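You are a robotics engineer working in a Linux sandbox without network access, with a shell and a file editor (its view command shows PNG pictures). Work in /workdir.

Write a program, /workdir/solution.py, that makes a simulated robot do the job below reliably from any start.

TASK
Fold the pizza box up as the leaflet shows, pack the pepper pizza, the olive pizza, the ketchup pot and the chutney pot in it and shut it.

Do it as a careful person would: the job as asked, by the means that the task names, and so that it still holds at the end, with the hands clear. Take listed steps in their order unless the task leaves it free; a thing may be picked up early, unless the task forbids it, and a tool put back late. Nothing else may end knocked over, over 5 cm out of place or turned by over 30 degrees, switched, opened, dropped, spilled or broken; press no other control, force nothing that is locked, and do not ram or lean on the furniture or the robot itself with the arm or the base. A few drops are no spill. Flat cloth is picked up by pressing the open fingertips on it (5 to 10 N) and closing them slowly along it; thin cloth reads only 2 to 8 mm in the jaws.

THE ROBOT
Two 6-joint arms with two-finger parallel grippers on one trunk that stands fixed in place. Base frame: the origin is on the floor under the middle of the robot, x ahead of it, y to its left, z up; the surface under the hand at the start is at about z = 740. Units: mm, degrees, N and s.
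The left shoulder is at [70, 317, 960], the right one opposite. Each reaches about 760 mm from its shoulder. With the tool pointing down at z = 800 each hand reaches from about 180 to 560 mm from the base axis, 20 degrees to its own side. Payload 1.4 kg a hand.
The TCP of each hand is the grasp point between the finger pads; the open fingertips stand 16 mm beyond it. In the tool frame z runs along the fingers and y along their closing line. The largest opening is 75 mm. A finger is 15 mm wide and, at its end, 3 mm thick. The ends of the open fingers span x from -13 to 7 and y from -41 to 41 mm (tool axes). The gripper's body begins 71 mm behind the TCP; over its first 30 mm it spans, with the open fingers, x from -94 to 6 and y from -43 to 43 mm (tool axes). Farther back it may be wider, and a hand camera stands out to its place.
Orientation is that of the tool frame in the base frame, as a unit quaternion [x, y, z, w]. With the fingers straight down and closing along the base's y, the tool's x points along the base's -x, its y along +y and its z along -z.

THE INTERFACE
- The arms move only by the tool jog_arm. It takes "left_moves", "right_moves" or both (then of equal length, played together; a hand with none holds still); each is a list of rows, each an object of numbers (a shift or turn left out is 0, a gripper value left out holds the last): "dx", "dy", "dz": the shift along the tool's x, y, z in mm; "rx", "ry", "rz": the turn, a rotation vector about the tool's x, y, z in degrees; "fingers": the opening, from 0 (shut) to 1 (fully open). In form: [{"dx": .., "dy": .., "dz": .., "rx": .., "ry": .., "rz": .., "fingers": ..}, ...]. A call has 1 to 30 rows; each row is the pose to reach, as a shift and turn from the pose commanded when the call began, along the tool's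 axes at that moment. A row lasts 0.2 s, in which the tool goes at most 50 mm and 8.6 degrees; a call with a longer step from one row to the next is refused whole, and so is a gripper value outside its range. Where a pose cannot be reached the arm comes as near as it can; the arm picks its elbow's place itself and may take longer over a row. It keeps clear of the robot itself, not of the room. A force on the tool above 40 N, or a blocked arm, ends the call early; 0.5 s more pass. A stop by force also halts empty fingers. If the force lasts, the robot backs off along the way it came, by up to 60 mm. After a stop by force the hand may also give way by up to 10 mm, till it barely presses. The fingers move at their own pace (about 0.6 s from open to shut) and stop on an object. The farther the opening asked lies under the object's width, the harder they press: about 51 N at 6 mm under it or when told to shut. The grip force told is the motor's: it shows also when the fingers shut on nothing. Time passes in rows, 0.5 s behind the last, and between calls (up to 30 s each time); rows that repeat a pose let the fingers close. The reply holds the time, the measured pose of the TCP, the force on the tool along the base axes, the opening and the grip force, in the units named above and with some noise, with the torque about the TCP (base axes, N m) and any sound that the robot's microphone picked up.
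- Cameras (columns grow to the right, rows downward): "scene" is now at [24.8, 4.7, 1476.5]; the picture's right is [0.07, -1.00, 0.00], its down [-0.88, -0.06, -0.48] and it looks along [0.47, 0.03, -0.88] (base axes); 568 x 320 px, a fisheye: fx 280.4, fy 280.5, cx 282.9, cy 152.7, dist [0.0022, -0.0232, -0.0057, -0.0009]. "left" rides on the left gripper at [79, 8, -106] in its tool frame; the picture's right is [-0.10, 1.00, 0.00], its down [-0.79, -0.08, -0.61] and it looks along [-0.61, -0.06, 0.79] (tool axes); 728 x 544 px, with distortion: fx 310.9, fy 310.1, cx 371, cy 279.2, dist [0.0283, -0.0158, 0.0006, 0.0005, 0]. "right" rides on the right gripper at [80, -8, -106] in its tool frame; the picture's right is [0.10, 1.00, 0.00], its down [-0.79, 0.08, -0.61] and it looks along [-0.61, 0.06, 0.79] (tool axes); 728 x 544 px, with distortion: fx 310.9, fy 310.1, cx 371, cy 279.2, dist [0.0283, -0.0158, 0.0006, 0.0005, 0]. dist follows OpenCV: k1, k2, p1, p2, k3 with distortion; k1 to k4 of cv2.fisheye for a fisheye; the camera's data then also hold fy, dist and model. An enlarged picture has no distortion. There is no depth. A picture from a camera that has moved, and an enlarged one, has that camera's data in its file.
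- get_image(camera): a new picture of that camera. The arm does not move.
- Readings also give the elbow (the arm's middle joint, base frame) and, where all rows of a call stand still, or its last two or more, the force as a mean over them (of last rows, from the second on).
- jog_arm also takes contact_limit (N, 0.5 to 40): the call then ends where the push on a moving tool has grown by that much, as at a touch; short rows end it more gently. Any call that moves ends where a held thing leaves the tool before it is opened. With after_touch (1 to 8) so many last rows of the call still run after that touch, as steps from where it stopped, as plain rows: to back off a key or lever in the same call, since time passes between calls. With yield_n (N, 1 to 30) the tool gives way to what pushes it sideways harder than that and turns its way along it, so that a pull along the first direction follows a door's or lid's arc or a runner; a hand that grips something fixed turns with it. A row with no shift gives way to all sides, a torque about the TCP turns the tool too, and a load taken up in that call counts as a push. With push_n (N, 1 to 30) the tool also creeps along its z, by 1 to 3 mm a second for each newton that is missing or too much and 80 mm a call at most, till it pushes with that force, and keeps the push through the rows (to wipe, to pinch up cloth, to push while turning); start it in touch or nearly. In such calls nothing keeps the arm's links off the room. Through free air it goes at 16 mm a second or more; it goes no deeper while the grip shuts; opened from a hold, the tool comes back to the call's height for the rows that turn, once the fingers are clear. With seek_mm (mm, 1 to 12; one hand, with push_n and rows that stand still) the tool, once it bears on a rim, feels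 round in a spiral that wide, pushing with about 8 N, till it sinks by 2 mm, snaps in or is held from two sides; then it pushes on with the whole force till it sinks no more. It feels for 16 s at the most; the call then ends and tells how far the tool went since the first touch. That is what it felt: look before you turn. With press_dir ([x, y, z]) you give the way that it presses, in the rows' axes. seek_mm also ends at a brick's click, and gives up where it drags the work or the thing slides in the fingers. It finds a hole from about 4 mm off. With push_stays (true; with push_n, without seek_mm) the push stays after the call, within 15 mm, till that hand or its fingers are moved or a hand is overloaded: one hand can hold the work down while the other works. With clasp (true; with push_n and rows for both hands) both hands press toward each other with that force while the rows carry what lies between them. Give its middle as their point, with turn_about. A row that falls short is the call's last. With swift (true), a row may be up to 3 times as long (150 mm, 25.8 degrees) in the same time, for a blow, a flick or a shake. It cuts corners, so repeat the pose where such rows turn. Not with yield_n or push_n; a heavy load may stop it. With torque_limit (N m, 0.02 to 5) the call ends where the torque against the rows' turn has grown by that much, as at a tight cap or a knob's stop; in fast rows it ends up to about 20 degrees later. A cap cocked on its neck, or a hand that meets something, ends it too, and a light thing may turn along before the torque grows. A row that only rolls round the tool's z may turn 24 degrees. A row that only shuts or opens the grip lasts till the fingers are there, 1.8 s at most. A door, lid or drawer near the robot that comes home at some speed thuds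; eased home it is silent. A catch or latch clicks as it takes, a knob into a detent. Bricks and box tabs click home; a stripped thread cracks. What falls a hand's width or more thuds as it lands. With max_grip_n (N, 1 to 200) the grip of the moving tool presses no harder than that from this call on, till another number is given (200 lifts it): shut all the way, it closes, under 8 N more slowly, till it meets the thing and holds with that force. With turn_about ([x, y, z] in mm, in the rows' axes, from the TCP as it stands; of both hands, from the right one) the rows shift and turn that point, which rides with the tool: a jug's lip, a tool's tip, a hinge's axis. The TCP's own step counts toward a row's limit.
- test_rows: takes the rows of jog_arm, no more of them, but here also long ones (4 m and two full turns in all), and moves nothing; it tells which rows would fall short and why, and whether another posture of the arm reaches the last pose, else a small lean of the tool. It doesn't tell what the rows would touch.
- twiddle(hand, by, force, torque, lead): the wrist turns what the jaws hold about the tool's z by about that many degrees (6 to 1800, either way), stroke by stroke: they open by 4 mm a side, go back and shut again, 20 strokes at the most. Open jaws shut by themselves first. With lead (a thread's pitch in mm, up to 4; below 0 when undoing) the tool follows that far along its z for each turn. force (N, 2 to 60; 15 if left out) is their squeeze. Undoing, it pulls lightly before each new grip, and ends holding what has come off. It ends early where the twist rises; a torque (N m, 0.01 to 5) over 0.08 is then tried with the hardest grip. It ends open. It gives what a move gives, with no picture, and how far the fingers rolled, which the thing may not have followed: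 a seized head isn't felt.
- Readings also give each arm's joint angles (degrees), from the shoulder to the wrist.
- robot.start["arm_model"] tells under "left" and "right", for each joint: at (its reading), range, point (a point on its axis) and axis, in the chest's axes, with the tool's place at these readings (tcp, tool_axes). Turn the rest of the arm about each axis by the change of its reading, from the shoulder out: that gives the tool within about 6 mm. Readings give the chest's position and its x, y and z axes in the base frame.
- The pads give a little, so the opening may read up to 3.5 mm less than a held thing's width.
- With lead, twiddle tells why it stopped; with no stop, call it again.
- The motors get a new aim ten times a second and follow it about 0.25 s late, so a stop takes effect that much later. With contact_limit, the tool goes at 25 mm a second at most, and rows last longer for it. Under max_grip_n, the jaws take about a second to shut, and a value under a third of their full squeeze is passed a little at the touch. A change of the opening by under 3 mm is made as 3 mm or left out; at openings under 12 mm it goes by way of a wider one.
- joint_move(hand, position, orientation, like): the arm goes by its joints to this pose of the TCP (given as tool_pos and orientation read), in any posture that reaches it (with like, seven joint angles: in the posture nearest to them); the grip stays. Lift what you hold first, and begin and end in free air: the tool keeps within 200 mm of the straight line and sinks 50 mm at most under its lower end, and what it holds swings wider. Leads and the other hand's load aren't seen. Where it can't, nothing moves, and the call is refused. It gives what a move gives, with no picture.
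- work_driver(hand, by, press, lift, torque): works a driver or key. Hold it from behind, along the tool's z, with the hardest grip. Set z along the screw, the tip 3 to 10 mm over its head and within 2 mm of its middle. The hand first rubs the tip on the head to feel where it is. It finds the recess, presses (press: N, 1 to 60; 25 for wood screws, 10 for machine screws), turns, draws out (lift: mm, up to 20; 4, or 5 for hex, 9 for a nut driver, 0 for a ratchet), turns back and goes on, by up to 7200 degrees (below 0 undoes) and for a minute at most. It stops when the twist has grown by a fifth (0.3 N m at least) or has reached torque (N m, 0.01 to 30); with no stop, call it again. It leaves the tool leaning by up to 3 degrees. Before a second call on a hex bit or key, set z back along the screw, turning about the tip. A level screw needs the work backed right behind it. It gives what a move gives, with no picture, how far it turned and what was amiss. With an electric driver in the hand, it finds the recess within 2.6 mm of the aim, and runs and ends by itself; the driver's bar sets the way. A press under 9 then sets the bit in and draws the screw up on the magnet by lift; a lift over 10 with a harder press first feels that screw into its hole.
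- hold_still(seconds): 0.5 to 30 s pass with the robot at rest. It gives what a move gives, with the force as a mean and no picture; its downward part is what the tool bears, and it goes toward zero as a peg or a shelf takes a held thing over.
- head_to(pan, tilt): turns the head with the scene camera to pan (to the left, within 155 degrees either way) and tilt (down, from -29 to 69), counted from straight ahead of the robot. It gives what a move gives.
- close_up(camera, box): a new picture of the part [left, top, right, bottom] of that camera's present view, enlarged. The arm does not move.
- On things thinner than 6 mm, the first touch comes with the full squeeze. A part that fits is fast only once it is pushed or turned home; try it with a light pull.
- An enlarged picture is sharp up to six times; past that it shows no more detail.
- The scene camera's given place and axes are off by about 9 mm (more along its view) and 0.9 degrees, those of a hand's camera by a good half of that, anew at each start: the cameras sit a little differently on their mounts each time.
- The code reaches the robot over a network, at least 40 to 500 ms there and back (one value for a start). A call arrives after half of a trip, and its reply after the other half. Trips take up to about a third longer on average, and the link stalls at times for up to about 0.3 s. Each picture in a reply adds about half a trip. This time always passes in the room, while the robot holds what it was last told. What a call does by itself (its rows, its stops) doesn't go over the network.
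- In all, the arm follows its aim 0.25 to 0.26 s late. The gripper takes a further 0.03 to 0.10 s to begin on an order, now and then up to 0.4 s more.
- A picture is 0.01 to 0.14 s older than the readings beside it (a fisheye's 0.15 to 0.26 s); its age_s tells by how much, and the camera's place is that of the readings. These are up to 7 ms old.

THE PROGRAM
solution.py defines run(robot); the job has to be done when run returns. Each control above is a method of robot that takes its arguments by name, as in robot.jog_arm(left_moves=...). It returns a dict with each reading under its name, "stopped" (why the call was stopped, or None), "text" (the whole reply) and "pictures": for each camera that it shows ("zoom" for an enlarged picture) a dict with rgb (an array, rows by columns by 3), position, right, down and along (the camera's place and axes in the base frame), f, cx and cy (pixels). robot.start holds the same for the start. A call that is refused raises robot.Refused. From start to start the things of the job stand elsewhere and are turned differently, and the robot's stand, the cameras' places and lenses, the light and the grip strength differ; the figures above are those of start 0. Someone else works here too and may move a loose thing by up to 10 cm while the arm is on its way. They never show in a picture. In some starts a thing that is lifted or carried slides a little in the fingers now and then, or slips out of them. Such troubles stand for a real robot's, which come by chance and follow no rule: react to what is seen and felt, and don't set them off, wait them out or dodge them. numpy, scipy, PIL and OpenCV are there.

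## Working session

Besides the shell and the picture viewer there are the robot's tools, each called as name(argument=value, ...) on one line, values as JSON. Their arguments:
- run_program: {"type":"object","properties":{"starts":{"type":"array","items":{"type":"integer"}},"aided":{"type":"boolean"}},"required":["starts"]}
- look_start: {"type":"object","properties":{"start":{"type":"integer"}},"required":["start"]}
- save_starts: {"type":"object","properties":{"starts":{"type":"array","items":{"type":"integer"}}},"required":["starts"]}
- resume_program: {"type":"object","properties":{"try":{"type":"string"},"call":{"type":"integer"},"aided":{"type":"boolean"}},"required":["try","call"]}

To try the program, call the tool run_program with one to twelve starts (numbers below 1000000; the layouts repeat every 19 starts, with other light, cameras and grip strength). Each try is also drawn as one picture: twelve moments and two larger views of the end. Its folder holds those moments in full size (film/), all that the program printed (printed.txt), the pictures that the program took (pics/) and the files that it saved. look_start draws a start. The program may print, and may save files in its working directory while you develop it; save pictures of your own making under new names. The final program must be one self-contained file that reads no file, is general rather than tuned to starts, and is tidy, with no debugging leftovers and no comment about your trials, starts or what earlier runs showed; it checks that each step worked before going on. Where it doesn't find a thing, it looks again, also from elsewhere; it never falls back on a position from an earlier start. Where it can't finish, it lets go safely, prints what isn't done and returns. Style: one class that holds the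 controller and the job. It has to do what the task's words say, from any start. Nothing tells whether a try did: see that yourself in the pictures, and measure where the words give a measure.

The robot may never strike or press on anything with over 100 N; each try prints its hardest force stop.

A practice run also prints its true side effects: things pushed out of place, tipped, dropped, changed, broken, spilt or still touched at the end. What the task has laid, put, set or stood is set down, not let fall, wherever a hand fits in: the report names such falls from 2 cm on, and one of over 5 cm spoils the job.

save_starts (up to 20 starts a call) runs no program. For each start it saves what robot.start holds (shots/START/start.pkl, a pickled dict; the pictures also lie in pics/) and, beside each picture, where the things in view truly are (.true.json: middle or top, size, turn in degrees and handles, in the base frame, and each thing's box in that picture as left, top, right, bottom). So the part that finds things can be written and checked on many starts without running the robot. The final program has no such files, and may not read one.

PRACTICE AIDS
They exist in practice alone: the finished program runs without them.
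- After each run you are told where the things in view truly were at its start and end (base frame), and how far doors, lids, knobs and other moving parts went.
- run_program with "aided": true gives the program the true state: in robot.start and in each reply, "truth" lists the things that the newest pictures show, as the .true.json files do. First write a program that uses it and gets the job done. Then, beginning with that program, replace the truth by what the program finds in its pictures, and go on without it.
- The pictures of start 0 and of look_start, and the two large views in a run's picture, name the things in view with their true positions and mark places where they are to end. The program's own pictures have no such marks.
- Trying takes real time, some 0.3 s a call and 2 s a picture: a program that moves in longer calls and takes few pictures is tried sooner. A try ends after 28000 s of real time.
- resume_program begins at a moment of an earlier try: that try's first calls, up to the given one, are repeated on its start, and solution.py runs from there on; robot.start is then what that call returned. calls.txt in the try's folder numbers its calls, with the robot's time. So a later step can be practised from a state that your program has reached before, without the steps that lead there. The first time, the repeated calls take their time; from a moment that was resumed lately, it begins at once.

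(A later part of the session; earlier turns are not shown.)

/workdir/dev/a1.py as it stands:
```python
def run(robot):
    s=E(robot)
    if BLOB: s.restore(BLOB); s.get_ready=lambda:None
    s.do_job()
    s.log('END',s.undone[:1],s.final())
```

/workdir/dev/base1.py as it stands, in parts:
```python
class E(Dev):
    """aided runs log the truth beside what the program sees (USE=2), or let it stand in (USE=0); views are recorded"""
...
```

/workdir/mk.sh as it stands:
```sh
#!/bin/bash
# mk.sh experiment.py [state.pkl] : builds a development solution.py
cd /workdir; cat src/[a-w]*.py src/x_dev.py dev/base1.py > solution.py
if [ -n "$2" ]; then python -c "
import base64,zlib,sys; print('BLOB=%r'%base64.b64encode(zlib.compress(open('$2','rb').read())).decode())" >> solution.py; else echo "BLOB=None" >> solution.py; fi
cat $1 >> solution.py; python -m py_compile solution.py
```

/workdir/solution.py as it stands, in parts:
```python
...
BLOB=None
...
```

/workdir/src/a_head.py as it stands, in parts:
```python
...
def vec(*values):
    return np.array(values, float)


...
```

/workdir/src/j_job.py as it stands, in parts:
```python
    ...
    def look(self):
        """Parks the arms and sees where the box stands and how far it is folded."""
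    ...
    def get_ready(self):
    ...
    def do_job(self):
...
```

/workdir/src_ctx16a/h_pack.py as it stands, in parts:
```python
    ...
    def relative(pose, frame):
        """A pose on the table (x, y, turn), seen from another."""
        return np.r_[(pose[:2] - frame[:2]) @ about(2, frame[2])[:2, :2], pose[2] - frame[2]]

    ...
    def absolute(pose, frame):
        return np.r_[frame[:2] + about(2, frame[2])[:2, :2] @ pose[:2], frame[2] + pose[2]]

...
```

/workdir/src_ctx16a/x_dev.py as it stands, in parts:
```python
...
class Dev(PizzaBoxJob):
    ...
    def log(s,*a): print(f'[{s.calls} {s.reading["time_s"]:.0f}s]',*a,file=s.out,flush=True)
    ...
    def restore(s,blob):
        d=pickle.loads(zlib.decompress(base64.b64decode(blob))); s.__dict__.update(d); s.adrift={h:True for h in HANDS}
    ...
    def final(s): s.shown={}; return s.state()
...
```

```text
    yield self.fit_box(view, self.doubts)
          ~~~~~~~~~~~~^^^^^^^^^^^^^^^^^^^
  File "solution.py", line 2458, in fit_box
    if view.get('recorded') is None: s.record('box',view,doubt=doubt); view['recorded']=s.recs
                                     ~~~~~~~~^^^^^^^^^^^^^^^^^^^^^^^^
  File "solution.py", line 2454, in record
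    tbox=s.mapped('pizza box') if s.aided() else s.box,tang=s.tang(),tthings={n:s.mapped(n) for n in list(PLACES)+['serving tray'] if n in s.T},**k),open(f'rec_{s.calls:04d}_{s.recs:03d}.pkl','wb'))
         ~~~~~~~~^^^^^^^^^^^^^
  File "solution.py", line 2441, in mapped
    t=s.T[n]; p=s.absolute(s.relative(vec(*t['centre'][:2],t['yaw']),s.zero[0]),s.zero[1]); return p
                                                                     ~~~~~~^^^
TypeError: 'NoneType' object is not subscriptable

start 53: the program crashed; ended at 86 s after 37 calls; force stops 0; side effects: none; picture: runs/083_start53/film.png
truly, at the start (base frame, mm): pizza box middle [307.0, -143.0, 741.0], turned 116.0 degrees; pepper pizza middle [650.0, 54.0, 755.0], turned -169.0 degrees; pizza box inside top [306.0, -144.0, 743.0], turned 116.0 degrees; olive pizza middle [630.0, 137.0, 755.0], turned -165.0 degrees; ketchup pot middle [642.0, 251.0, 760.0], turned -167.0 degrees; chutney pot middle [568.0, 234.0, 760.0], turned -167.0 degrees; pizza box right side middle [252.0, -30.0, 741.0], turned to 0.0 degrees (shut 90.0, open 0.0); pizza box front wall middle [417.0, -90.0, 741.0], turned to -0.0 degrees (shut 90.0, open 0.0); pizza box right front ear middle [362.0, 24.0, 741.0], turned to -0.0 degrees (shut 90.0, open 0.0); pizza box wall top middle [442.0, -78.0, 741.0], turned to -0.0 degrees (shut 90.0, open 0.0); pizza box inner wall middle [467.0, -65.0, 741.0], turned to 0.0 degrees (shut 90.0, open 0.0); pizza box back wall middle [198.0, -197.0, 741.0], turned to -0.0 degrees (shut 90.0, open 0.0); pizza box left side middle [363.0, -257.0, 741.0], turned to 0.0 degrees (shut 90.0, open 0.0); pizza box left front ear middle [473.0, -203.0, 741.0], turned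 to -0.0 degrees (shut 90.0, open 0.0); pizza box left back ear middle [254.0, -310.0, 741.0], turned to 0.0 degrees (shut 90.0, open 0.0); pizza box lid middle [93.0, -248.0, 741.0], turned to 0.0 degrees (shut 90.0, open 0.0)
truly, at the end (base frame, mm): pizza box middle [307.0, -143.0, 741.0], turned 116.0 degrees; pepper pizza middle [650.0, 54.0, 755.0], turned -169.0 degrees; pizza box inside top [306.0, -144.0, 743.0], turned 116.0 degrees; olive pizza middle [630.0, 137.0, 755.0], turned -165.0 degrees; ketchup pot middle [642.0, 251.0, 760.0], turned -167.0 degrees; chutney pot middle [568.0, 234.0, 760.0], turned -167.0 degrees; pizza box left lid wing middle [141.0, -354.0, 741.0], turned to 0.0 degrees (shut 90.0, open 0.0); pizza box left back ear middle [254.0, -310.0, 741.0], turned to 0.0 degrees (shut 90.0, open 0.0); pizza box lid middle [93.0, -248.0, 741.0], turned to 0.0 degrees (shut 90.0, open 0.0); box leaflet middle [461.0, -410.0, 873.0], turned -137.0 degrees; pizza box back wall middle [198.0, -197.0, 741.0], turned to -0.0 degrees (shut 90.0, open 0.0)
truly, parts that move: pizza box right side turns from 90 (shut) to 0 (open) degrees: 0 at the start, 0 to 0 on the way, 0 at the end; pizza box front wall turns from 90 (shut) to 0 (open) degrees: -0 at the start, -0 to -0 on the way, -0 at the end; pizza box right front ear turns from 90 (shut) to 0 (open) degrees: -0 at the start, -0 to -0 on the way, -0 at the end; pizza box wall top turns from 90 (shut) to 0 (open) degrees: -0 at the start, -0 to -0 on the way, -0 at the end; pizza box inner wall turns from 90 (shut) to 0 (open) degrees: 0 at the start, 0 to 0 on the way, 0 at the end; pizza box back wall turns from 90 (shut) to 0 (open) degrees: -0 at the start, -0 to -0 on the way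, -0 at the end; pizza box left side turns from 90 (shut) to 0 (open) degrees: 0 at the start, 0 to 0 on the way, 0 at the end; pizza box left front ear turns from 90 (shut) to 0 (open) degrees: -0 at the start, -0 to -0 on the way, -0 at the end
Traceback (most recent call last):
  File "solution.py", line 2480, in run
    s.do_job()
    ~~~~~~~~^^
  File "solution.py", line 2374, in do_job
    self.get_ready()
    ~~~~~~~~~~~~~~^^
  File "solution.py", line 2316, in get_ready
    self.calibrate()
    ~~~~~~~~~~~~~~^^
  File "solution.py", line 2443, in calibrate
    fits,tips=super().calibrate()
              ~~~~~~~~~~~~~~~~~^^
  File "solution.py", line 897, in calibrate
    pose, _, score = next(self.box_fits())
                     ~~~~^^^^^^^^^^^^^^^^^
  File "solution.py", line 2019, in box_fits
    yield self.fit_box(view, self.doubts)
          ~~~~~~~~~~~~^^^^^^^^^^^^^^^^^^^
  File "solution.py", line 2458, in fit_box
    if view.get('recorded') is None: s.record('box',view,doubt=doubt); view['recorded']=s.recs
                                     ~~~~~~~~^^^^^^^^^^^^^^^^^^^^^^^^
  File "solution.py", line 2454, in record
    tbox=s.mapped('pizza box') if s.aided() else s.box,tang=s.tang(),tthings={n:s.mapped(n) for n in list(PLACES)+['serving tray'] if n in s.T},**k),open(f'rec_{s.calls:04d}_{s.recs:03d}.pkl','wb'))
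         ~~~~~~~~^^^^^^^^^^^^^
  File "solution.py", line 2441, in mapped
    t=s.T[n]; p=s.absolute(s.relative(vec(*t['centre'][:2],t['yaw']),s.zero[0]),s.zero[1]); return p
                                                                     ~~~~~~^^^
TypeError: 'NoneType' object is not subscriptable

start 55: the program crashed; ended at 72 s after 37 calls; force stops 0; side effects: none; picture: runs/083_start55/film.png
truly, at the start (base frame, mm): pizza box middle [436.0, -300.0, 741.0], turned 150.0 degrees; pepper pizza middle [511.0, 205.0, 755.0], turned 0.0 degrees; pizza box inside top [435.0, -301.0, 743.0], turned 150.0 degrees; olive pizza middle [514.0, 119.0, 755.0], turned 4.0 degrees; ketchup pot middle [479.0, 10.0, 760.0], turned 2.0 degrees; chutney pot middle [555.0, 13.0, 760.0], turned 2.0 degrees; pizza box right side middle [326.0, -236.0, 741.0], turned to 0.0 degrees (shut 90.0, open 0.0); pizza box right front ear middle [388.0, -130.0, 741.0], turned to -0.0 degrees (shut 90.0, open 0.0); pizza box right back ear middle [266.0, -341.0, 741.0], turned to 0.0 degrees (shut 90.0, open 0.0); pizza box front wall middle [497.0, -194.0, 741.0], turned to -0.0 degrees (shut 90.0, open 0.0); pizza box back wall middle [375.0, -405.0, 741.0], turned to -0.0 degrees (shut 90.0, open 0.0); pizza box wall top middle [511.0, -170.0, 741.0], turned to -0.0 degrees (shut 90.0, open 0.0); blue t-shirt middle [513.0, 449.0, 772.0], its own corners (two of the hem, then the upper outer ends) [[434.0, 445.0, 741.0], [506.0, 453.0, 741.0], [562.0, 351.0, 741.0], [458.0, 526.0, 741.0]], the middle of its top edge [597.0, 427.0, 745.0], 20% lying open; pizza box inner wall middle [525.0, -146.0, 741.0], turned to 0.0 degrees (shut 90.0, open 0.0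); pizza box right lid wing middle [214.0, -450.0, 741.0], turned to 0.0 degrees (shut 90.0, open 0.0); pizza box left side middle [546.0, -363.0, 741.0], turned to 0.0 degrees (shut 90.0, open 0.0)
truly, at the end (base frame, mm): pizza box middle [436.0, -300.0, 741.0], turned 150.0 degrees; pepper pizza middle [511.0, 205.0, 755.0], turned 0.0 degrees; pizza box inside top [435.0, -301.0, 743.0], turned 150.0 degrees; olive pizza middle [514.0, 119.0, 755.0], turned 4.0 degrees; ketchup pot middle [479.0, 10.0, 760.0], turned 2.0 degrees; chutney pot middle [555.0, 13.0, 760.0], turned 2.0 degrees; pizza box right lid wing middle [214.0, -450.0, 741.0], turned to 0.0 degrees (shut 90.0, open 0.0); pizza box lid flap middle [260.0, -603.0, 741.0], turned to 0.0 degrees (shut 90.0, open 0.0); pizza box lid middle [316.0, -506.0, 741.0], turned to -0.0 degrees (shut 90.0, open 0.0); pizza box right back ear middle [266.0, -341.0, 741.0], turned to 0.0 degrees (shut 90.0, open 0.0); pizza box back wall middle [375.0, -405.0, 741.0], turned to -0.0 degrees (shut 90.0, open 0.0); pizza box left lid wing middle [415.0, -567.0, 741.0], turned to 0.0 degrees (shut 90.0, open 0.0); pizza box right side middle [326.0, -236.0, 741.0], turned to 0.0 degrees (shut 90.0, open 0.0)
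truly, parts that move: pizza box right side turns from 90 (shut) to 0 (open) degrees: 0 at the start, 0 to 0 on the way, 0 at the end; pizza box right front ear turns from 90 (shut) to 0 (open) degrees: -0 at the start, -0 to -0 on the way, -0 at the end; pizza box right back ear turns from 90 (shut) to 0 (open) degrees: 0 at the start, 0 to 0 on the way, 0 at the end; pizza box front wall turns from 90 (shut) to 0 (open) degrees: -0 at the start, -0 to -0 on the way, -0 at the end; pizza box back wall turns from 90 (shut) to 0 (open) degrees: -0 at the start, -0 to -0 on the way, -0 at the end; pizza box wall top turns from 90 (shut) to 0 (open) degrees: -0 at the start, -0 to -0 on the way, -0 at the end; pizza box inner wall turns from 90 (shut) to 0 (open) degrees: 0 at the start, 0 to 0 on the way, 0 at the end; pizza box right lid wing turns from 90 (shut) to 0 (open) degrees: 0 at the start, 0 to 0 on the way, 0 at the end
Traceback (most recent call last):
  File "solution.py", line 2480, in run
    s.do_job()
    ~~~~~~~~^^
  File "solution.py", line 2374, in do_job
    self.get_ready()
    ~~~~~~~~~~~~~~^^
  File "solution.py", line 2316, in get_ready
    self.calibrate()
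    ~~~~~~~~~~~~~~^^
  File "solution.py", line 2443, in calibrate
    fits,tips=super().calibrate()
              ~~~~~~~~~~~~~~~~~^^
  File "solution.py", line 897, in calibrate
    pose, _, score = next(self.box_fits())
                     ~~~~^^^^^^^^^^^^^^^^^
  File "solution.py", line 2019, in box_fits
    yield self.fit_box(view, self.doubts)
          ~~~~~~~~~~~~^^^^^^^^^^^^^^^^^^^
  File "solution.py", line 2458, in fit_box
    if view.get('recorded') is None: s.record('box',view,doubt=doubt); view['recorded']=s.recs
                                     ~~~~~~~~^^^^^^^^^^^^^^^^^^^^^^^^
  File "solution.py", line 2454, in record
    tbox=s.mapped('pizza box') if s.aided() else s.box,tang=s.tang(),tthings={n:s.mapped(n) for n in list(PLACES)+['serving tray'] if n in s.T},**k),open(f'rec_{s.calls:04d}_{s.recs:03d}.pkl','wb'))
         ~~~~~~~~^^^^^^^^^^^^^
  File "solution.py", line 2441, in mapped
    t=s.T[n]; p=s.absolute(s.relative(vec(*t['centre'][:2],t['yaw']),s.zero[0]),s.zero[1]); return p
                                                                     ~~~~~~^^^
TypeError: 'NoneType' object is not subscriptable
```

```bash
cd /workdir && python - <<'E'
s=open('dev/base1.py').read()
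s=s.replace("t=s.T[n]; p=s.absolute(s.relative(vec(*t['centre'][:2],t['yaw']),s.zero[0]),s.zero[1]); return p","t=s.T[n]; z=s.zero or (s.box,s.box); p=s.absolute(s.relative(vec(*t['centre'][:2],t['yaw']),z[0]),z[1]); return p")
open('dev/base1.py','w').write(s)
open('dev/a1.py','w').write('''def run(robot):
    s=E(robot)
    if BLOB: s.restore(BLOB); s.get_ready=lambda:None
    try: s.do_job()
    except Exception:
        import traceback; s.log('CRASH',traceback.format_exc()); print('CRASH')
    s.log('END',s.undone[:1],s.final())
''')
open('dev/s1.py','w').write('''def run(robot):
    s=E(robot); s.get_ready(); s.look(); s.log('END',s.home)
''')
E
./mk.sh dev/s1.py; cp -r src src_ctx16b
```

```text
(no output)
```

run_program(starts=[73], aided=true)

```text
start 73: the program ran to its end; ended at 76 s after 41 calls; force stops 0; side effects: none; picture: runs/084_start73/film.png
truly, at the start (base frame, mm): pizza box middle [350.0, -106.0, 741.0], turned 124.0 degrees; pepper pizza middle [506.0, 109.0, 755.0], turned 136.0 degrees; pizza box inside top [349.0, -107.0, 743.0], turned 124.0 degrees; olive pizza middle [563.0, 173.0, 755.0], turned 140.0 degrees; ketchup pot middle [664.0, 227.0, 760.0], turned 138.0 degrees; chutney pot middle [608.0, 278.0, 760.0], turned 138.0 degrees; pizza box back wall middle [250.0, -175.0, 741.0], turned to -0.0 degrees (shut 90.0, open 0.0); pizza box right side middle [279.0, -2.0, 741.0], turned to 0.0 degrees (shut 90.0, open 0.0); pizza box right front ear middle [380.0, 67.0, 741.0], turned to -0.0 degrees (shut 90.0, open 0.0); pizza box left side middle [422.0, -211.0, 741.0], turned to 0.0 degrees (shut 90.0, open 0.0); pizza box right back ear middle [179.0, -70.0, 741.0], turned to 0.0 degrees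 (shut 90.0, open 0.0); pizza box front wall middle [451.0, -38.0, 741.0], turned to -0.0 degrees (shut 90.0, open 0.0); pizza box left back ear middle [321.0, -279.0, 741.0], turned to 0.0 degrees (shut 90.0, open 0.0); pizza box wall top middle [474.0, -22.0, 741.0], turned to -0.0 degrees (shut 90.0, open 0.0); pizza box lid middle [153.0, -241.0, 741.0], turned to 0.0 degrees (shut 90.0, open 0.0); pizza box left front ear middle [523.0, -142.0, 741.0], turned to -0.0 degrees (shut 90.0, open 0.0)
truly, at the end (base frame, mm): pizza box middle [350.0, -106.0, 741.0], turned 124.0 degrees; pepper pizza middle [506.0, 109.0, 755.0], turned 136.0 degrees; pizza box inside top [349.0, -107.0, 743.0], turned 124.0 degrees; olive pizza middle [563.0, 173.0, 755.0], turned 140.0 degrees; ketchup pot middle [664.0, 227.0, 760.0], turned 138.0 degrees; chutney pot middle [608.0, 278.0, 760.0], turned 138.0 degrees; pizza box left lid wing middle [216.0, -339.0, 741.0], turned to 0.0 degrees (shut 90.0, open 0.0); pizza box lid middle [153.0, -241.0, 741.0], turned to 0.0 degrees (shut 90.0, open 0.0); pizza box left back ear middle [321.0, -279.0, 741.0], turned to 0.0 degrees (shut 90.0, open 0.0)
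truly, parts that move: pizza box back wall turns from 90 (shut) to 0 (open) degrees: -0 at the start, -0 to -0 on the way, -0 at the end; pizza box right side turns from 90 (shut) to 0 (open) degrees: 0 at the start, 0 to 0 on the way, 0 at the end; pizza box right front ear turns from 90 (shut) to 0 (open) degrees: -0 at the start, -0 to -0 on the way, -0 at the end; pizza box left side turns from 90 (shut) to 0 (open) degrees: 0 at the start, 0 to 0 on the way, 0 at the end; pizza box right back ear turns from 90 (shut) to 0 (open) degrees: 0 at the start, 0 to 0 on the way, 0 at the end; pizza box front wall turns from 90 (shut) to 0 (open) degrees: -0 at the start, -0 to -0 on the way, -0 at the end; pizza box left back ear turns from 90 (shut) to 0 (open) degrees: 0 at the start, 0 to 0 on the way, 0 at the end; pizza box wall top turns from 90 (shut) to 0 (open) degrees: -0 at the start, -0 to -0 on the way, -0 at the end
```

```bash
cd /workdir && cut -c1-150 runs/084_start73/log.txt; ./mk.sh dev/a1.py
```

```text
[6 9s] tray seen scene 0.22 [562. 183. 138.]
[35 68s] tray seen scene 0.22 [574.  183.  137.1]
[36 68s] fit 1 scene 11.0 [-4.2 -1.4  0.   0. ] {} {} 91
[36 68s] calibrated [-3.9 -1.3 -0.1] {'scene': (1, False, np.float64(0.8)), 'right': (6, True, np.float64(2.3)), 'left': (6, True, np.float64(1.6))}
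[37 68s] tray seen scene 0.32 [-0.5 -1.4]
[38 68s] thing 2 scene pepper pizza 0.66 [-0.4 -1.5]
[38 68s] thing 2 scene olive pizza 0.69 [ 0.7 -1.7]
[38 68s] thing 2 scene ketchup pot 0.61 [ 0.4 -1.7]
[38 68s] thing 2 scene chutney pot 0.74 [-0.4 -1.6]
[39 68s] fit 4 scene 11.0 [-0.2 -0.1  0.1  0. ] {} {} 91
[40 68s] tray seen scene 0.32 [-0.5 -1.4]
[41 68s] thing 5 scene pepper pizza 0.66 [-0.4 -1.5]
[41 68s] thing 5 scene olive pizza 0.69 [ 0.7 -1.7]
[41 68s] thing 5 scene ketchup pot 0.61 [ 0.4 -1.7]
[41 68s] thing 5 scene chutney pot 0.74 [-0.4 -1.6]
[41 68s] END [572.  183.  137.1]
```

run_program(starts=[58,62,65,66,68,70,73,75,48,50,53,55], aided=true)

```text
start 58: the program ran to its end; ended at 2229 s after 1072 calls; force stops 0; side effects: none; picture: runs/085_start58/film.png
truly, at the start (base frame, mm): pizza box middle [336.0, -200.0, 741.0], turned 153.0 degrees; pepper pizza middle [398.0, 214.0, 755.0], turned 68.0 degrees; pizza box inside top [335.0, -202.0, 743.0], turned 153.0 degrees; olive pizza middle [478.0, 184.0, 755.0], turned 72.0 degrees; ketchup pot middle [566.0, 111.0, 760.0], turned 70.0 degrees; chutney pot middle [593.0, 182.0, 760.0], turned 70.0 degrees; blue t-shirt middle [413.0, 549.0, 772.0], its own corners (two of the hem, then the upper outer ends) [[334.0, 545.0, 741.0], [406.0, 553.0, 741.0], [462.0, 451.0, 741.0], [358.0, 626.0, 741.0]], the middle of its top edge [497.0, 527.0, 745.0], 20% lying open; pizza box front wall middle [392.0, -92.0, 741.0], turned to -0.0 degrees (shut 90.0, open 0.0); pizza box right front ear middle [280.0, -33.0, 741.0], turned to -0.0 degrees (shut 90.0, open 0.0); pizza box right side middle [223.0, -142.0, 741.0], turned to 0.0 degrees (shut 90.0, open 0.0); pizza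 box wall top middle [405.0, -67.0, 741.0], turned to -0.0 degrees (shut 90.0, open 0.0); pizza box inner wall middle [418.0, -42.0, 741.0], turned to 0.0 degrees (shut 90.0, open 0.0); pizza box left front ear middle [504.0, -150.0, 741.0], turned to -0.0 degrees (shut 90.0, open 0.0); pizza box back wall middle [280.0, -308.0, 741.0], turned to -0.0 degrees (shut 90.0, open 0.0); pizza box left side middle [448.0, -258.0, 741.0], turned to 0.0 degrees (shut 90.0, open 0.0); pizza box left back ear middle [392.0, -366.0, 741.0], turned to 0.0 degrees (shut 90.0, open 0.0)
truly, at the end (base frame, mm): pizza box middle [426.0, -62.0, 741.0], turned 175.0 degrees; olive pizza middle [452.0, -34.0, 754.0], turned -5.0 degrees; chutney pot middle [371.0, -26.0, 759.0], turned 35.0 degrees; blue t-shirt middle [413.0, 549.0, 772.0], its own corners (two of the hem, then the upper outer ends) [[334.0, 545.0, 741.0], [406.0, 553.0, 741.0], [462.0, 451.0, 741.0], [358.0, 626.0, 741.0]], the middle of its top edge [497.0, 527.0, 745.0], 20% lying open
truly, parts that move: pizza box front wall turns from 90 (shut) to 0 (open) degrees: -0 at the start, -0 to 90.5 on the way, 89.5 at the end; pizza box right front ear turns from 90 (shut) to 0 (open) degrees: -0 at the start, -29 to 142.9 on the way, 89.6 at the end; pizza box right side turns from 90 (shut) to 0 (open) degrees: 0 at the start, 0 to 148.6 on the way, 89.5 at the end; pizza box wall top turns from 90 (shut) to 0 (open) degrees: -0 at the start, -0 to 98.4 on the way, 81 at the end; pizza box inner wall turns from 90 (shut) to 0 (open) degrees: 0 at the start, 0 to 109.6 on the way, 98 at the end; pizza box left front ear turns from 90 (shut) to 0 (open) degrees: -0 at the start, -48.7 to 144.3 on the way, 89.6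 at the end; pizza box back wall turns from 90 (shut) to 0 (open) degrees: -0 at the start, -1.2 to 90.5 on the way, 88.2 at the end; pizza box left side turns from 90 (shut) to 0 (open) degrees: 0 at the start, 0 to 151.7 on the way, 89.6 at the end
turn in the right back ear: the arm was stopped: right hand out of reach, approached as far as the arm can: row 1 (row 1: joint 6 at its end (1 is at the shoulder); short by 5.0 mm and 3.0 degrees)
The box is folded, packed and shut.

start 62: the program ran to its end; ended at 1451 s after 781 calls; force stops 0; side effects: box goods was pushed out of place; pepper pizza was let fall 5 cm into its place; picture: runs/085_start62/film.png
truly, at the start (base frame, mm): pizza box middle [396.0, -22.0, 741.0], turned 149.0 degrees; pepper pizza middle [697.0, 324.0, 755.0], turned -9.0 degrees; pizza box inside top [395.0, -24.0, 743.0], turned 149.0 degrees; olive pizza middle [687.0, 239.0, 755.0], turned -5.0 degrees; ketchup pot middle [636.0, 136.0, 760.0], turned -7.0 degrees; chutney pot middle [712.0, 127.0, 760.0], turned -7.0 degrees; pizza box right front ear middle [349.0, 148.0, 741.0], turned to -0.0 degrees (shut 90.0, open 0.0); pizza box inner wall middle [486.0, 131.0, 741.0], turned to 0.0 degrees (shut 90.0, open 0.0); pizza box wall top middle [472.0, 107.0, 741.0], turned to -0.0 degrees (shut 90.0, open 0.0); pizza box front wall middle [458.0, 83.0, 741.0], turned to -0.0 degrees (shut 90.0, open 0.0); pizza box right side middle [287.0, 42.0, 741.0], turned to 0.0 degrees (shut 90.0, open 0.0); pizza box right back ear middle [225.0, -62.0, 741.0], turned to 0.0 degrees (shut 90.0, open 0.0); pizza box back wall middle [334.0, -127.0, 741.0], turned to -0.0 degrees (shut 90.0, open 0.0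); pizza box right lid wing middle [172.0, -171.0, 741.0], turned to 0.0 degrees (shut 90.0, open 0.0); pizza box lid middle [274.0, -227.0, 741.0], turned to 0.0 degrees (shut 90.0, open 0.0); pizza box left back ear middle [443.0, -191.0, 741.0], turned to 0.0 degrees (shut 90.0, open 0.0)
truly, at the end (base frame, mm): pizza box middle [447.0, -1.0, 742.0], turned 150.0 degrees; pepper pizza middle [560.0, 331.0, 767.0], turned -32.0 degrees; pizza box inside top [446.0, -2.0, 743.0], turned 150.0 degrees; olive pizza middle [533.0, 301.0, 755.0], turned -29.0 degrees; ketchup pot middle [448.0, 228.0, 760.0], turned -30.0 degrees; chutney pot middle [488.0, 203.0, 760.0], turned -29.0 degrees; pizza box lid flap middle [274.0, -295.0, 758.0], turned to 55.0 degrees (shut 90.0, open 0.0)
truly, parts that move: pizza box right front ear turns from 90 (shut) to 0 (open) degrees: -0 at the start, -26.5 to 142.9 on the way, 89.6 at the end; pizza box inner wall turns from 90 (shut) to 0 (open) degrees: 0 at the start, 0 to 109 on the way, 98.3 at the end; pizza box wall top turns from 90 (shut) to 0 (open) degrees: -0 at the start, -0 to 98.3 on the way, 80.8 at the end; pizza box front wall turns from 90 (shut) to 0 (open) degrees: -0 at the start, -0 to 90.5 on the way, 89.5 at the end; pizza box right side turns from 90 (shut) to 0 (open) degrees: 0 at the start, 0 to 148.3 on the way, 89.7 at the end; pizza box right back ear turns from 90 (shut) to 0 (open) degrees: 0 at the start, -34.6 to 144.1 on the way, 85.5 at the end; pizza box back wall turns from 90 (shut) to 0 (open) degrees: -0 at the start, -1 to 0.8 on the way, -0 at the end; pizza box right lid wing turns from 90 (shut) to 0 (open) degrees: 0 at the start, 0 to 172 on the way, 97.6 at the end
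pack the pepper pizza: no hand can get at it
pack the pepper pizza: no hand can get at it
pack the pepper pizza: the pepper pizza is not where it was
pack the pepper pizza: no hand can get at it
pack the pepper pizza: no hand can get at it
pack the pepper pizza: no hand can get at it
Not done: pack the pepper pizza; pack the olive pizza; pack the ketchup pot; pack the chutney pot; put the tray back; raise the back wall; shut the lid; press the lid home

start 65: the program ran to its end; ended at 2410 s after 1357 calls; force stops 1, the hardest at 43 N; side effects: none; picture: runs/085_start65/film.png
truly, at the start (base frame, mm): pizza box middle [340.0, -9.0, 741.0], turned 137.0 degrees; pepper pizza middle [720.0, -13.0, 755.0], turned 178.0 degrees; pizza box inside top [338.0, -10.0, 743.0], turned 137.0 degrees; olive pizza middle [719.0, 73.0, 755.0], turned -178.0 degrees; ketchup pot middle [757.0, 181.0, 760.0], turned -180.0 degrees; chutney pot middle [681.0, 181.0, 760.0], turned -180.0 degrees; pizza box back wall middle [256.0, -98.0, 741.0], turned to -0.0 degrees (shut 90.0, open 0.0); pizza box left back ear middle [349.0, -184.0, 741.0], turned to 0.0 degrees (shut 90.0, open 0.0); pizza box left side middle [432.0, -96.0, 741.0], turned to 0.0 degrees (shut 90.0, open 0.0); pizza box right side middle [247.0, 77.0, 741.0], turned to 0.0 degrees (shut 90.0, open 0.0); pizza box lid middle [177.0, -183.0, 741.0], turned to 0.0 degrees (shut 90.0, open 0.0); pizza box front wall middle [423.0, 80.0, 741.0], turned to -0.0 degrees (shut 90.0, open 0.0); pizza box left lid wing middle [259.0, -265.0, 741.0], turned to 0.0 degrees (shut 90.0, open 0.0); pizza box left front ear middle [516.0, -6.0, 741.0], turned to -0.0 degrees (shut 90.0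, open 0.0); pizza box wall top middle [442.0, 100.0, 741.0], turned to -0.0 degrees (shut 90.0, open 0.0); pizza box inner wall middle [461.0, 121.0, 741.0], turned to 0.0 degrees (shut 90.0, open 0.0)
truly, at the end (base frame, mm): pizza box middle [482.0, 140.0, 741.0], turned 160.0 degrees
truly, parts that move: pizza box back wall turns from 90 (shut) to 0 (open) degrees: -0 at the start, -0.8 to 90.5 on the way, 87.9 at the end; pizza box left back ear turns from 90 (shut) to 0 (open) degrees: 0 at the start, -72.8 to 145.9 on the way, 90 at the end; pizza box left side turns from 90 (shut) to 0 (open) degrees: 0 at the start, 0 to 159.1 on the way, 89.6 at the end; pizza box right side turns from 90 (shut) to 0 (open) degrees: 0 at the start, 0 to 158.6 on the way, 89.6 at the end; pizza box lid turns from 90 (shut) to 0 (open) degrees: 0 at the start, -0.1 to 94.2 on the way, 94.2 at the end; pizza box front wall turns from 90 (shut) to 0 (open) degrees: -0 at the start, -0 to 90.6 on the way, 89.5 at the end; pizza box left lid wing turns from 90 (shut) to 0 (open) degrees: 0 at the start, 0 to 172 on the way, 95.5 at the end; pizza box left front ear turns from 90 (shut) to 0 (open) degrees: -0 at the start, -72.9 to 144.7 on the way, 89.6 at the end
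lock the front wall: the arm was stopped: left hand out of reach, approached as far as the arm can: row 1 (row 1: joint 4 at its end (1 is at the shoulder); short by 12.0 mm and 2.0 degrees)
lock the front wall: the arm was stopped: left hand out of reach, approached as far as the arm can: row 1 (row 1: joint 4 at its end (1 is at the shoulder); short by 19.0 mm and 2.0 degrees)
turn in the right back ear: the arm was stopped: left hand out of reach, approached as far as the arm can: row 1 (row 1: joint 6 at its end (1 is at the shoulder); short by 9.0 mm and 6.0 degrees)
raise the back wall: the arm was stopped: stopped in row 5 (right hand): the force on the tool passed its limit at 43 N (the readings are from after the stop); the commanded pose is now the measured one
The box is folded, packed and shut.

start 66: the program ran to its end; ended at 2193 s after 1234 calls; force stops 5, the hardest at 60 N; side effects: none; picture: runs/085_start66/film.png
truly, at the start (base frame, mm): pizza box middle [303.0, -124.0, 741.0], turned 148.0 degrees; pepper pizza middle [748.0, 64.0, 755.0], turned -127.0 degrees; pizza box inside top [302.0, -125.0, 743.0], turned 148.0 degrees; olive pizza middle [677.0, 113.0, 755.0], turned -123.0 degrees; ketchup pot middle [610.0, 206.0, 760.0], turned -125.0 degrees; chutney pot middle [567.0, 144.0, 760.0], turned -125.0 degrees; pizza box front wall middle [368.0, -21.0, 741.0], turned to -0.0 degrees (shut 90.0, open 0.0); pizza box left side middle [410.0, -191.0, 741.0], turned to 0.0 degrees (shut 90.0, open 0.0); pizza box right side middle [196.0, -56.0, 741.0], turned to 0.0 degrees (shut 90.0, open 0.0); pizza box back wall middle [238.0, -227.0, 741.0], turned to -0.0 degrees (shut 90.0, open 0.0); pizza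 box wall top middle [383.0, 3.0, 741.0], turned to -0.0 degrees (shut 90.0, open 0.0); pizza box inner wall middle [398.0, 27.0, 741.0], turned to 0.0 degrees (shut 90.0, open 0.0); pizza box right front ear middle [261.0, 47.0, 741.0], turned to -0.0 degrees (shut 90.0, open 0.0); pizza box left front ear middle [475.0, -87.0, 741.0], turned to -0.0 degrees (shut 90.0, open 0.0); pizza box left back ear middle [346.0, -294.0, 741.0], turned to 0.0 degrees (shut 90.0, open 0.0); box leaflet middle [468.0, -375.0, 873.0], turned -130.0 degrees
truly, at the end (base frame, mm): pizza box middle [371.0, 93.0, 741.0], turned 174.0 degrees; box leaflet middle [472.0, -388.0, 873.0], turned -129.0 degrees
truly, parts that move: pizza box front wall turns from 90 (shut) to 0 (open) degrees: -0 at the start, -0 to 90.5 on the way, 89.5 at the end; pizza box left side turns from 90 (shut) to 0 (open) degrees: 0 at the start, 0 to 160.3 on the way, 90.2 at the end; pizza box right side turns from 90 (shut) to 0 (open) degrees: 0 at the start, 0 to 158 on the way, 89.3 at the end; pizza box back wall turns from 90 (shut) to 0 (open) degrees: -0 at the start, -1.1 to 91.2 on the way, 87.6 at the end; pizza box wall top turns from 90 (shut) to 0 (open) degrees: -0 at the start, -0 to 98.2 on the way, 81.9 at the end; pizza box inner wall turns from 90 (shut) to 0 (open) degrees: 0 at the start, -0.6 to 109.6 on the way, 97.2 at the end; pizza box right front ear turns from 90 (shut) to 0 (open) degrees: -0 at the start, -67.5 to 144.9 on the way, 89.6 at the end; pizza box left front ear turns from 90 (shut) to 0 (open) degrees: -0 at the start, -76.8 to 144.5 on the way, 89.6 at the end
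raise the back wall: the arm was stopped: stopped in row 4 (right hand): the force on the tool passed its limit at 48 N (the readings are from after the stop); the commanded pose is now the measured one
raise the back wall: the arm was stopped: stopped in row 5 (right hand): the force on the tool passed its limit at 46 N (the readings are from after the stop); the commanded pose is now the measured one
raise the back wall: the arm was stopped: stopped in row 4 (right hand): the force on the tool passed its limit at 60 N (the readings are from after the stop); the commanded pose is now the measured one
raise the back wall: the arm was stopped: stopped in row 9 (right hand): the force on the tool passed its limit at 43 N (the readings are from after the stop); the commanded pose is now the measured one
raise the back wall: the arm was stopped: stopped in row 6 (right hand): the force on the tool passed its limit at 44 N (the readings are from after the stop); the commanded pose is now the measured one
The box is folded, packed and shut.

start 68: the program ran to its end; ended at 1835 s after 1009 calls; force stops 0; side effects: none; picture: runs/085_start68/film.png
truly, at the start (base frame, mm): pizza box middle [323.0, -77.0, 741.0], turned 136.0 degrees; pepper pizza middle [721.0, 257.0, 755.0], turned -62.0 degrees; pizza box inside top [321.0, -78.0, 743.0], turned 136.0 degrees; olive pizza middle [647.0, 214.0, 755.0], turned -58.0 degrees; ketchup pot middle [534.0, 192.0, 760.0], turned -60.0 degrees; chutney pot middle [573.0, 126.0, 760.0], turned -60.0 degrees; pizza box right side middle [232.0, 11.0, 741.0], turned to 0.0 degrees (shut 90.0, open 0.0); pizza box right front ear middle [317.0, 99.0, 741.0], turned to -0.0 degrees (shut 90.0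, open 0.0); pizza box right back ear middle [147.0, -76.0, 741.0], turned to 0.0 degrees (shut 90.0, open 0.0); pizza box back wall middle [238.0, -165.0, 741.0], turned to -0.0 degrees (shut 90.0, open 0.0); pizza box front wall middle [407.0, 10.0, 741.0], turned to -0.0 degrees (shut 90.0, open 0.0); pizza box inner wall middle [447.0, 51.0, 741.0], turned to 0.0 degrees (shut 90.0, open 0.0); pizza box wall top middle [427.0, 31.0, 741.0], turned to -0.0 degrees (shut 90.0, open 0.0); pizza box left side middle [414.0, -165.0, 741.0], turned to 0.0 degrees (shut 90.0, open 0.0); pizza box left back ear middle [329.0, -252.0, 741.0], turned to 0.0 degrees (shut 90.0, open 0.0); pizza box left front ear middle [499.0, -77.0, 741.0], turned to -0.0 degrees (shut 90.0, open 0.0)
truly, at the end (base frame, mm): pizza box middle [401.0, -34.0, 741.0], turned 153.0 degrees; pepper pizza middle [408.0, -84.0, 754.0], turned -27.0 degrees; pizza box inside top [401.0, -35.0, 743.0], turned 153.0 degrees; olive pizza middle [438.0, -18.0, 754.0], turned -27.0 degrees; ketchup pot middle [330.0, -43.0, 759.0], turned -63.0 degrees; chutney pot middle [362.0, 23.0, 759.0], turned -63.0 degrees; pizza box lid flap middle [245.0, -336.0, 759.0], turned to 57.5 degrees (shut 90.0, open 0.0); pizza box right lid wing middle [206.0, -205.0, 761.0], turned to 97.2 degrees (shut 90.0, open 0.0); pizza box lid middle [292.0, -245.0, 742.0], turned to -0.0 degrees (shut 90.0, open 0.0); pizza box left lid wing middle [374.0, -292.0, 761.0], turned to 97.3 degrees (shut 90.0, open 0.0)
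truly, parts that move: pizza box right side turns from 90 (shut) to 0 (open) degrees: 0 at the start, 0 to 147.8 on the way, 89.7 at the end; pizza box right front ear turns from 90 (shut) to 0 (open) degrees: -0 at the start, -25.8 to 142.8 on the way, 89.6 at the end; pizza box right back ear turns from 90 (shut) to 0 (open) degrees: 0 at the start, -33 to 144.1 on the way, 85.5 at the end; pizza box back wall turns from 90 (shut) to 0 (open) degrees: -0 at the start, -0.6 to 0.7 on the way, 0 at the end; pizza box front wall turns from 90 (shut) to 0 (open) degrees: -0 at the start, -0 to 90.6 on the way, 89.5 at the end; pizza box inner wall turns from 90 (shut) to 0 (open) degrees: 0 at the start, -0.3 to 109 on the way, 97.6 at the end; pizza box wall top turns from 90 (shut) to 0 (open) degrees: -0 at the start, -0 to 98.3 on the way, 81.5 at the end; pizza box left side turns from 90 (shut) to 0 (open) degrees: 0 at the start, 0 to 159.4 on the way, 89.2 at the end
raise the back wall: no hand can get at it
raise the back wall: no hand can get at it
raise the back wall: no hand can get at it
raise the back wall: no hand can get at it
raise the back wall: no hand can get at it
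raise the back wall: no hand can get at it
raise the back wall: no hand can get at it
Not done: raise the back wall; shut the lid; press the lid home

start 70: the program ran to its end; ended at 1989 s after 1148 calls; force stops 1, the hardest at 40 N; side effects: none; picture: runs/085_start70/film.png
truly, at the start (base frame, mm): pizza box middle [351.0, -171.0, 741.0], turned 138.0 degrees; pepper pizza middle [541.0, 117.0, 755.0], turned 97.0 degrees; pizza box inside top [349.0, -172.0, 743.0], turned 138.0 degrees; olive pizza middle [625.0, 131.0, 755.0], turned 101.0 degrees; ketchup pot middle [738.0, 112.0, 760.0], turned 99.0 degrees; chutney pot middle [726.0, 187.0, 760.0], turned 99.0 degrees; pizza box right side middle [256.0, -87.0, 741.0], turned to 0.0 degrees (shut 90.0, open 0.0); pizza box right front ear middle [337.0, 5.0, 741.0], turned to -0.0 degrees (shut 90.0, open 0.0); pizza box front wall middle [431.0, -80.0, 741.0], turned to -0.0 degrees (shut 90.0, open 0.0); pizza box wall top middle [450.0, -58.0, 741.0], turned to -0.0 degrees (shut 90.0, open 0.0); pizza box inner wall middle [469.0, -38.0, 741.0], turned to 0.0 degrees (shut 90.0, open 0.0); pizza box back wall middle [270.0, -262.0, 741.0], turned to -0.0 degrees (shut 90.0, open 0.0); pizza box left side middle [445.0, -255.0, 741.0], turned to 0.0 degrees (shut 90.0, open 0.0); pizza box left front ear middle [527.0, -163.0, 741.0], turned to -0.0 degrees (shut 90.0, open 0.0); pizza box left back ear middle [365.0, -345.0, 741.0], turned to 0.0 degrees (shut 90.0, open 0.0); pizza box lid middle [193.0, -349.0, 741.0], turned to 0.0 degrees (shut 90.0, open 0.0)
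truly, at the end (base frame, mm): pizza box middle [382.0, -49.0, 741.0], turned 160.0 degrees
truly, parts that move: pizza box right side turns from 90 (shut) to 0 (open) degrees: 0 at the start, 0 to 147.6 on the way, 90.6 at the end; pizza box right front ear turns from 90 (shut) to 0 (open) degrees: -0 at the start, -25.1 to 144.7 on the way, 89.6 at the end; pizza box front wall turns from 90 (shut) to 0 (open) degrees: -0 at the start, -0 to 90.6 on the way, 89.5 at the end; pizza box wall top turns from 90 (shut) to 0 (open) degrees: -0 at the start, -0 to 98.3 on the way, 84.5 at the end; pizza box inner wall turns from 90 (shut) to 0 (open) degrees: 0 at the start, 0 to 109.5 on the way, 94.7 at the end; pizza box back wall turns from 90 (shut) to 0 (open) degrees: -0 at the start, -1.2 to 90.5 on the way, 87.6 at the end; pizza box left side turns from 90 (shut) to 0 (open) degrees: 0 at the start, 0 to 159.5 on the way, 90 at the end; pizza box left front ear turns from 90 (shut) to 0 (open) degrees: -0 at the start, -74.1 to 142.6 on the way, 89.6 at the end
fold the left side: the arm was stopped: stopped in row 5 (right hand): the force on the tool passed its limit at 40 N (the readings are from after the stop); the commanded pose is now the measured one
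raise the back wall: the arm was stopped: right hand out of reach, approached as far as the arm can: row 1 (row 1: the arm would meet the robot's body; short by 30.0 mm and 7.0 degrees)
shut the lid: the lid has not come down freely
The box is folded, packed and shut.

start 73: the program ran to its end; ended at 1744 s after 1013 calls; force stops 1, the hardest at 40 N; side effects: none; picture: runs/085_start73/film.png
truly, at the start (base frame, mm): pizza box middle [350.0, -106.0, 741.0], turned 124.0 degrees; pepper pizza middle [506.0, 109.0, 755.0], turned 136.0 degrees; pizza box inside top [349.0, -107.0, 743.0], turned 124.0 degrees; olive pizza middle [563.0, 173.0, 755.0], turned 140.0 degrees; ketchup pot middle [664.0, 227.0, 760.0], turned 138.0 degrees; chutney pot middle [608.0, 278.0, 760.0], turned 138.0 degrees; pizza box back wall middle [250.0, -175.0, 741.0], turned to -0.0 degrees (shut 90.0, open 0.0); pizza box right side middle [279.0, -2.0, 741.0], turned to 0.0 degrees (shut 90.0, open 0.0); pizza box right front ear middle [380.0, 67.0, 741.0], turned to -0.0 degrees (shut 90.0, open 0.0); pizza box left side middle [422.0, -211.0, 741.0], turned to 0.0 degrees (shut 90.0, open 0.0); pizza box right back ear middle [179.0, -70.0, 741.0], turned to 0.0 degrees (shut 90.0, open 0.0); pizza box front wall middle [451.0, -38.0, 741.0], turned to -0.0 degrees (shut 90.0, open 0.0); pizza box left back ear middle [321.0, -279.0, 741.0], turned to 0.0 degrees (shut 90.0, open 0.0); pizza box wall top middle [474.0, -22.0, 741.0], turned to -0.0 degrees (shut 90.0, open 0.0); pizza box lid middle [153.0, -241.0, 741.0], turned to 0.0 degrees (shut 90.0, open 0.0); pizza box left front ear middle [523.0, -142.0, 741.0], turned to -0.0 degrees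 (shut 90.0, open 0.0)
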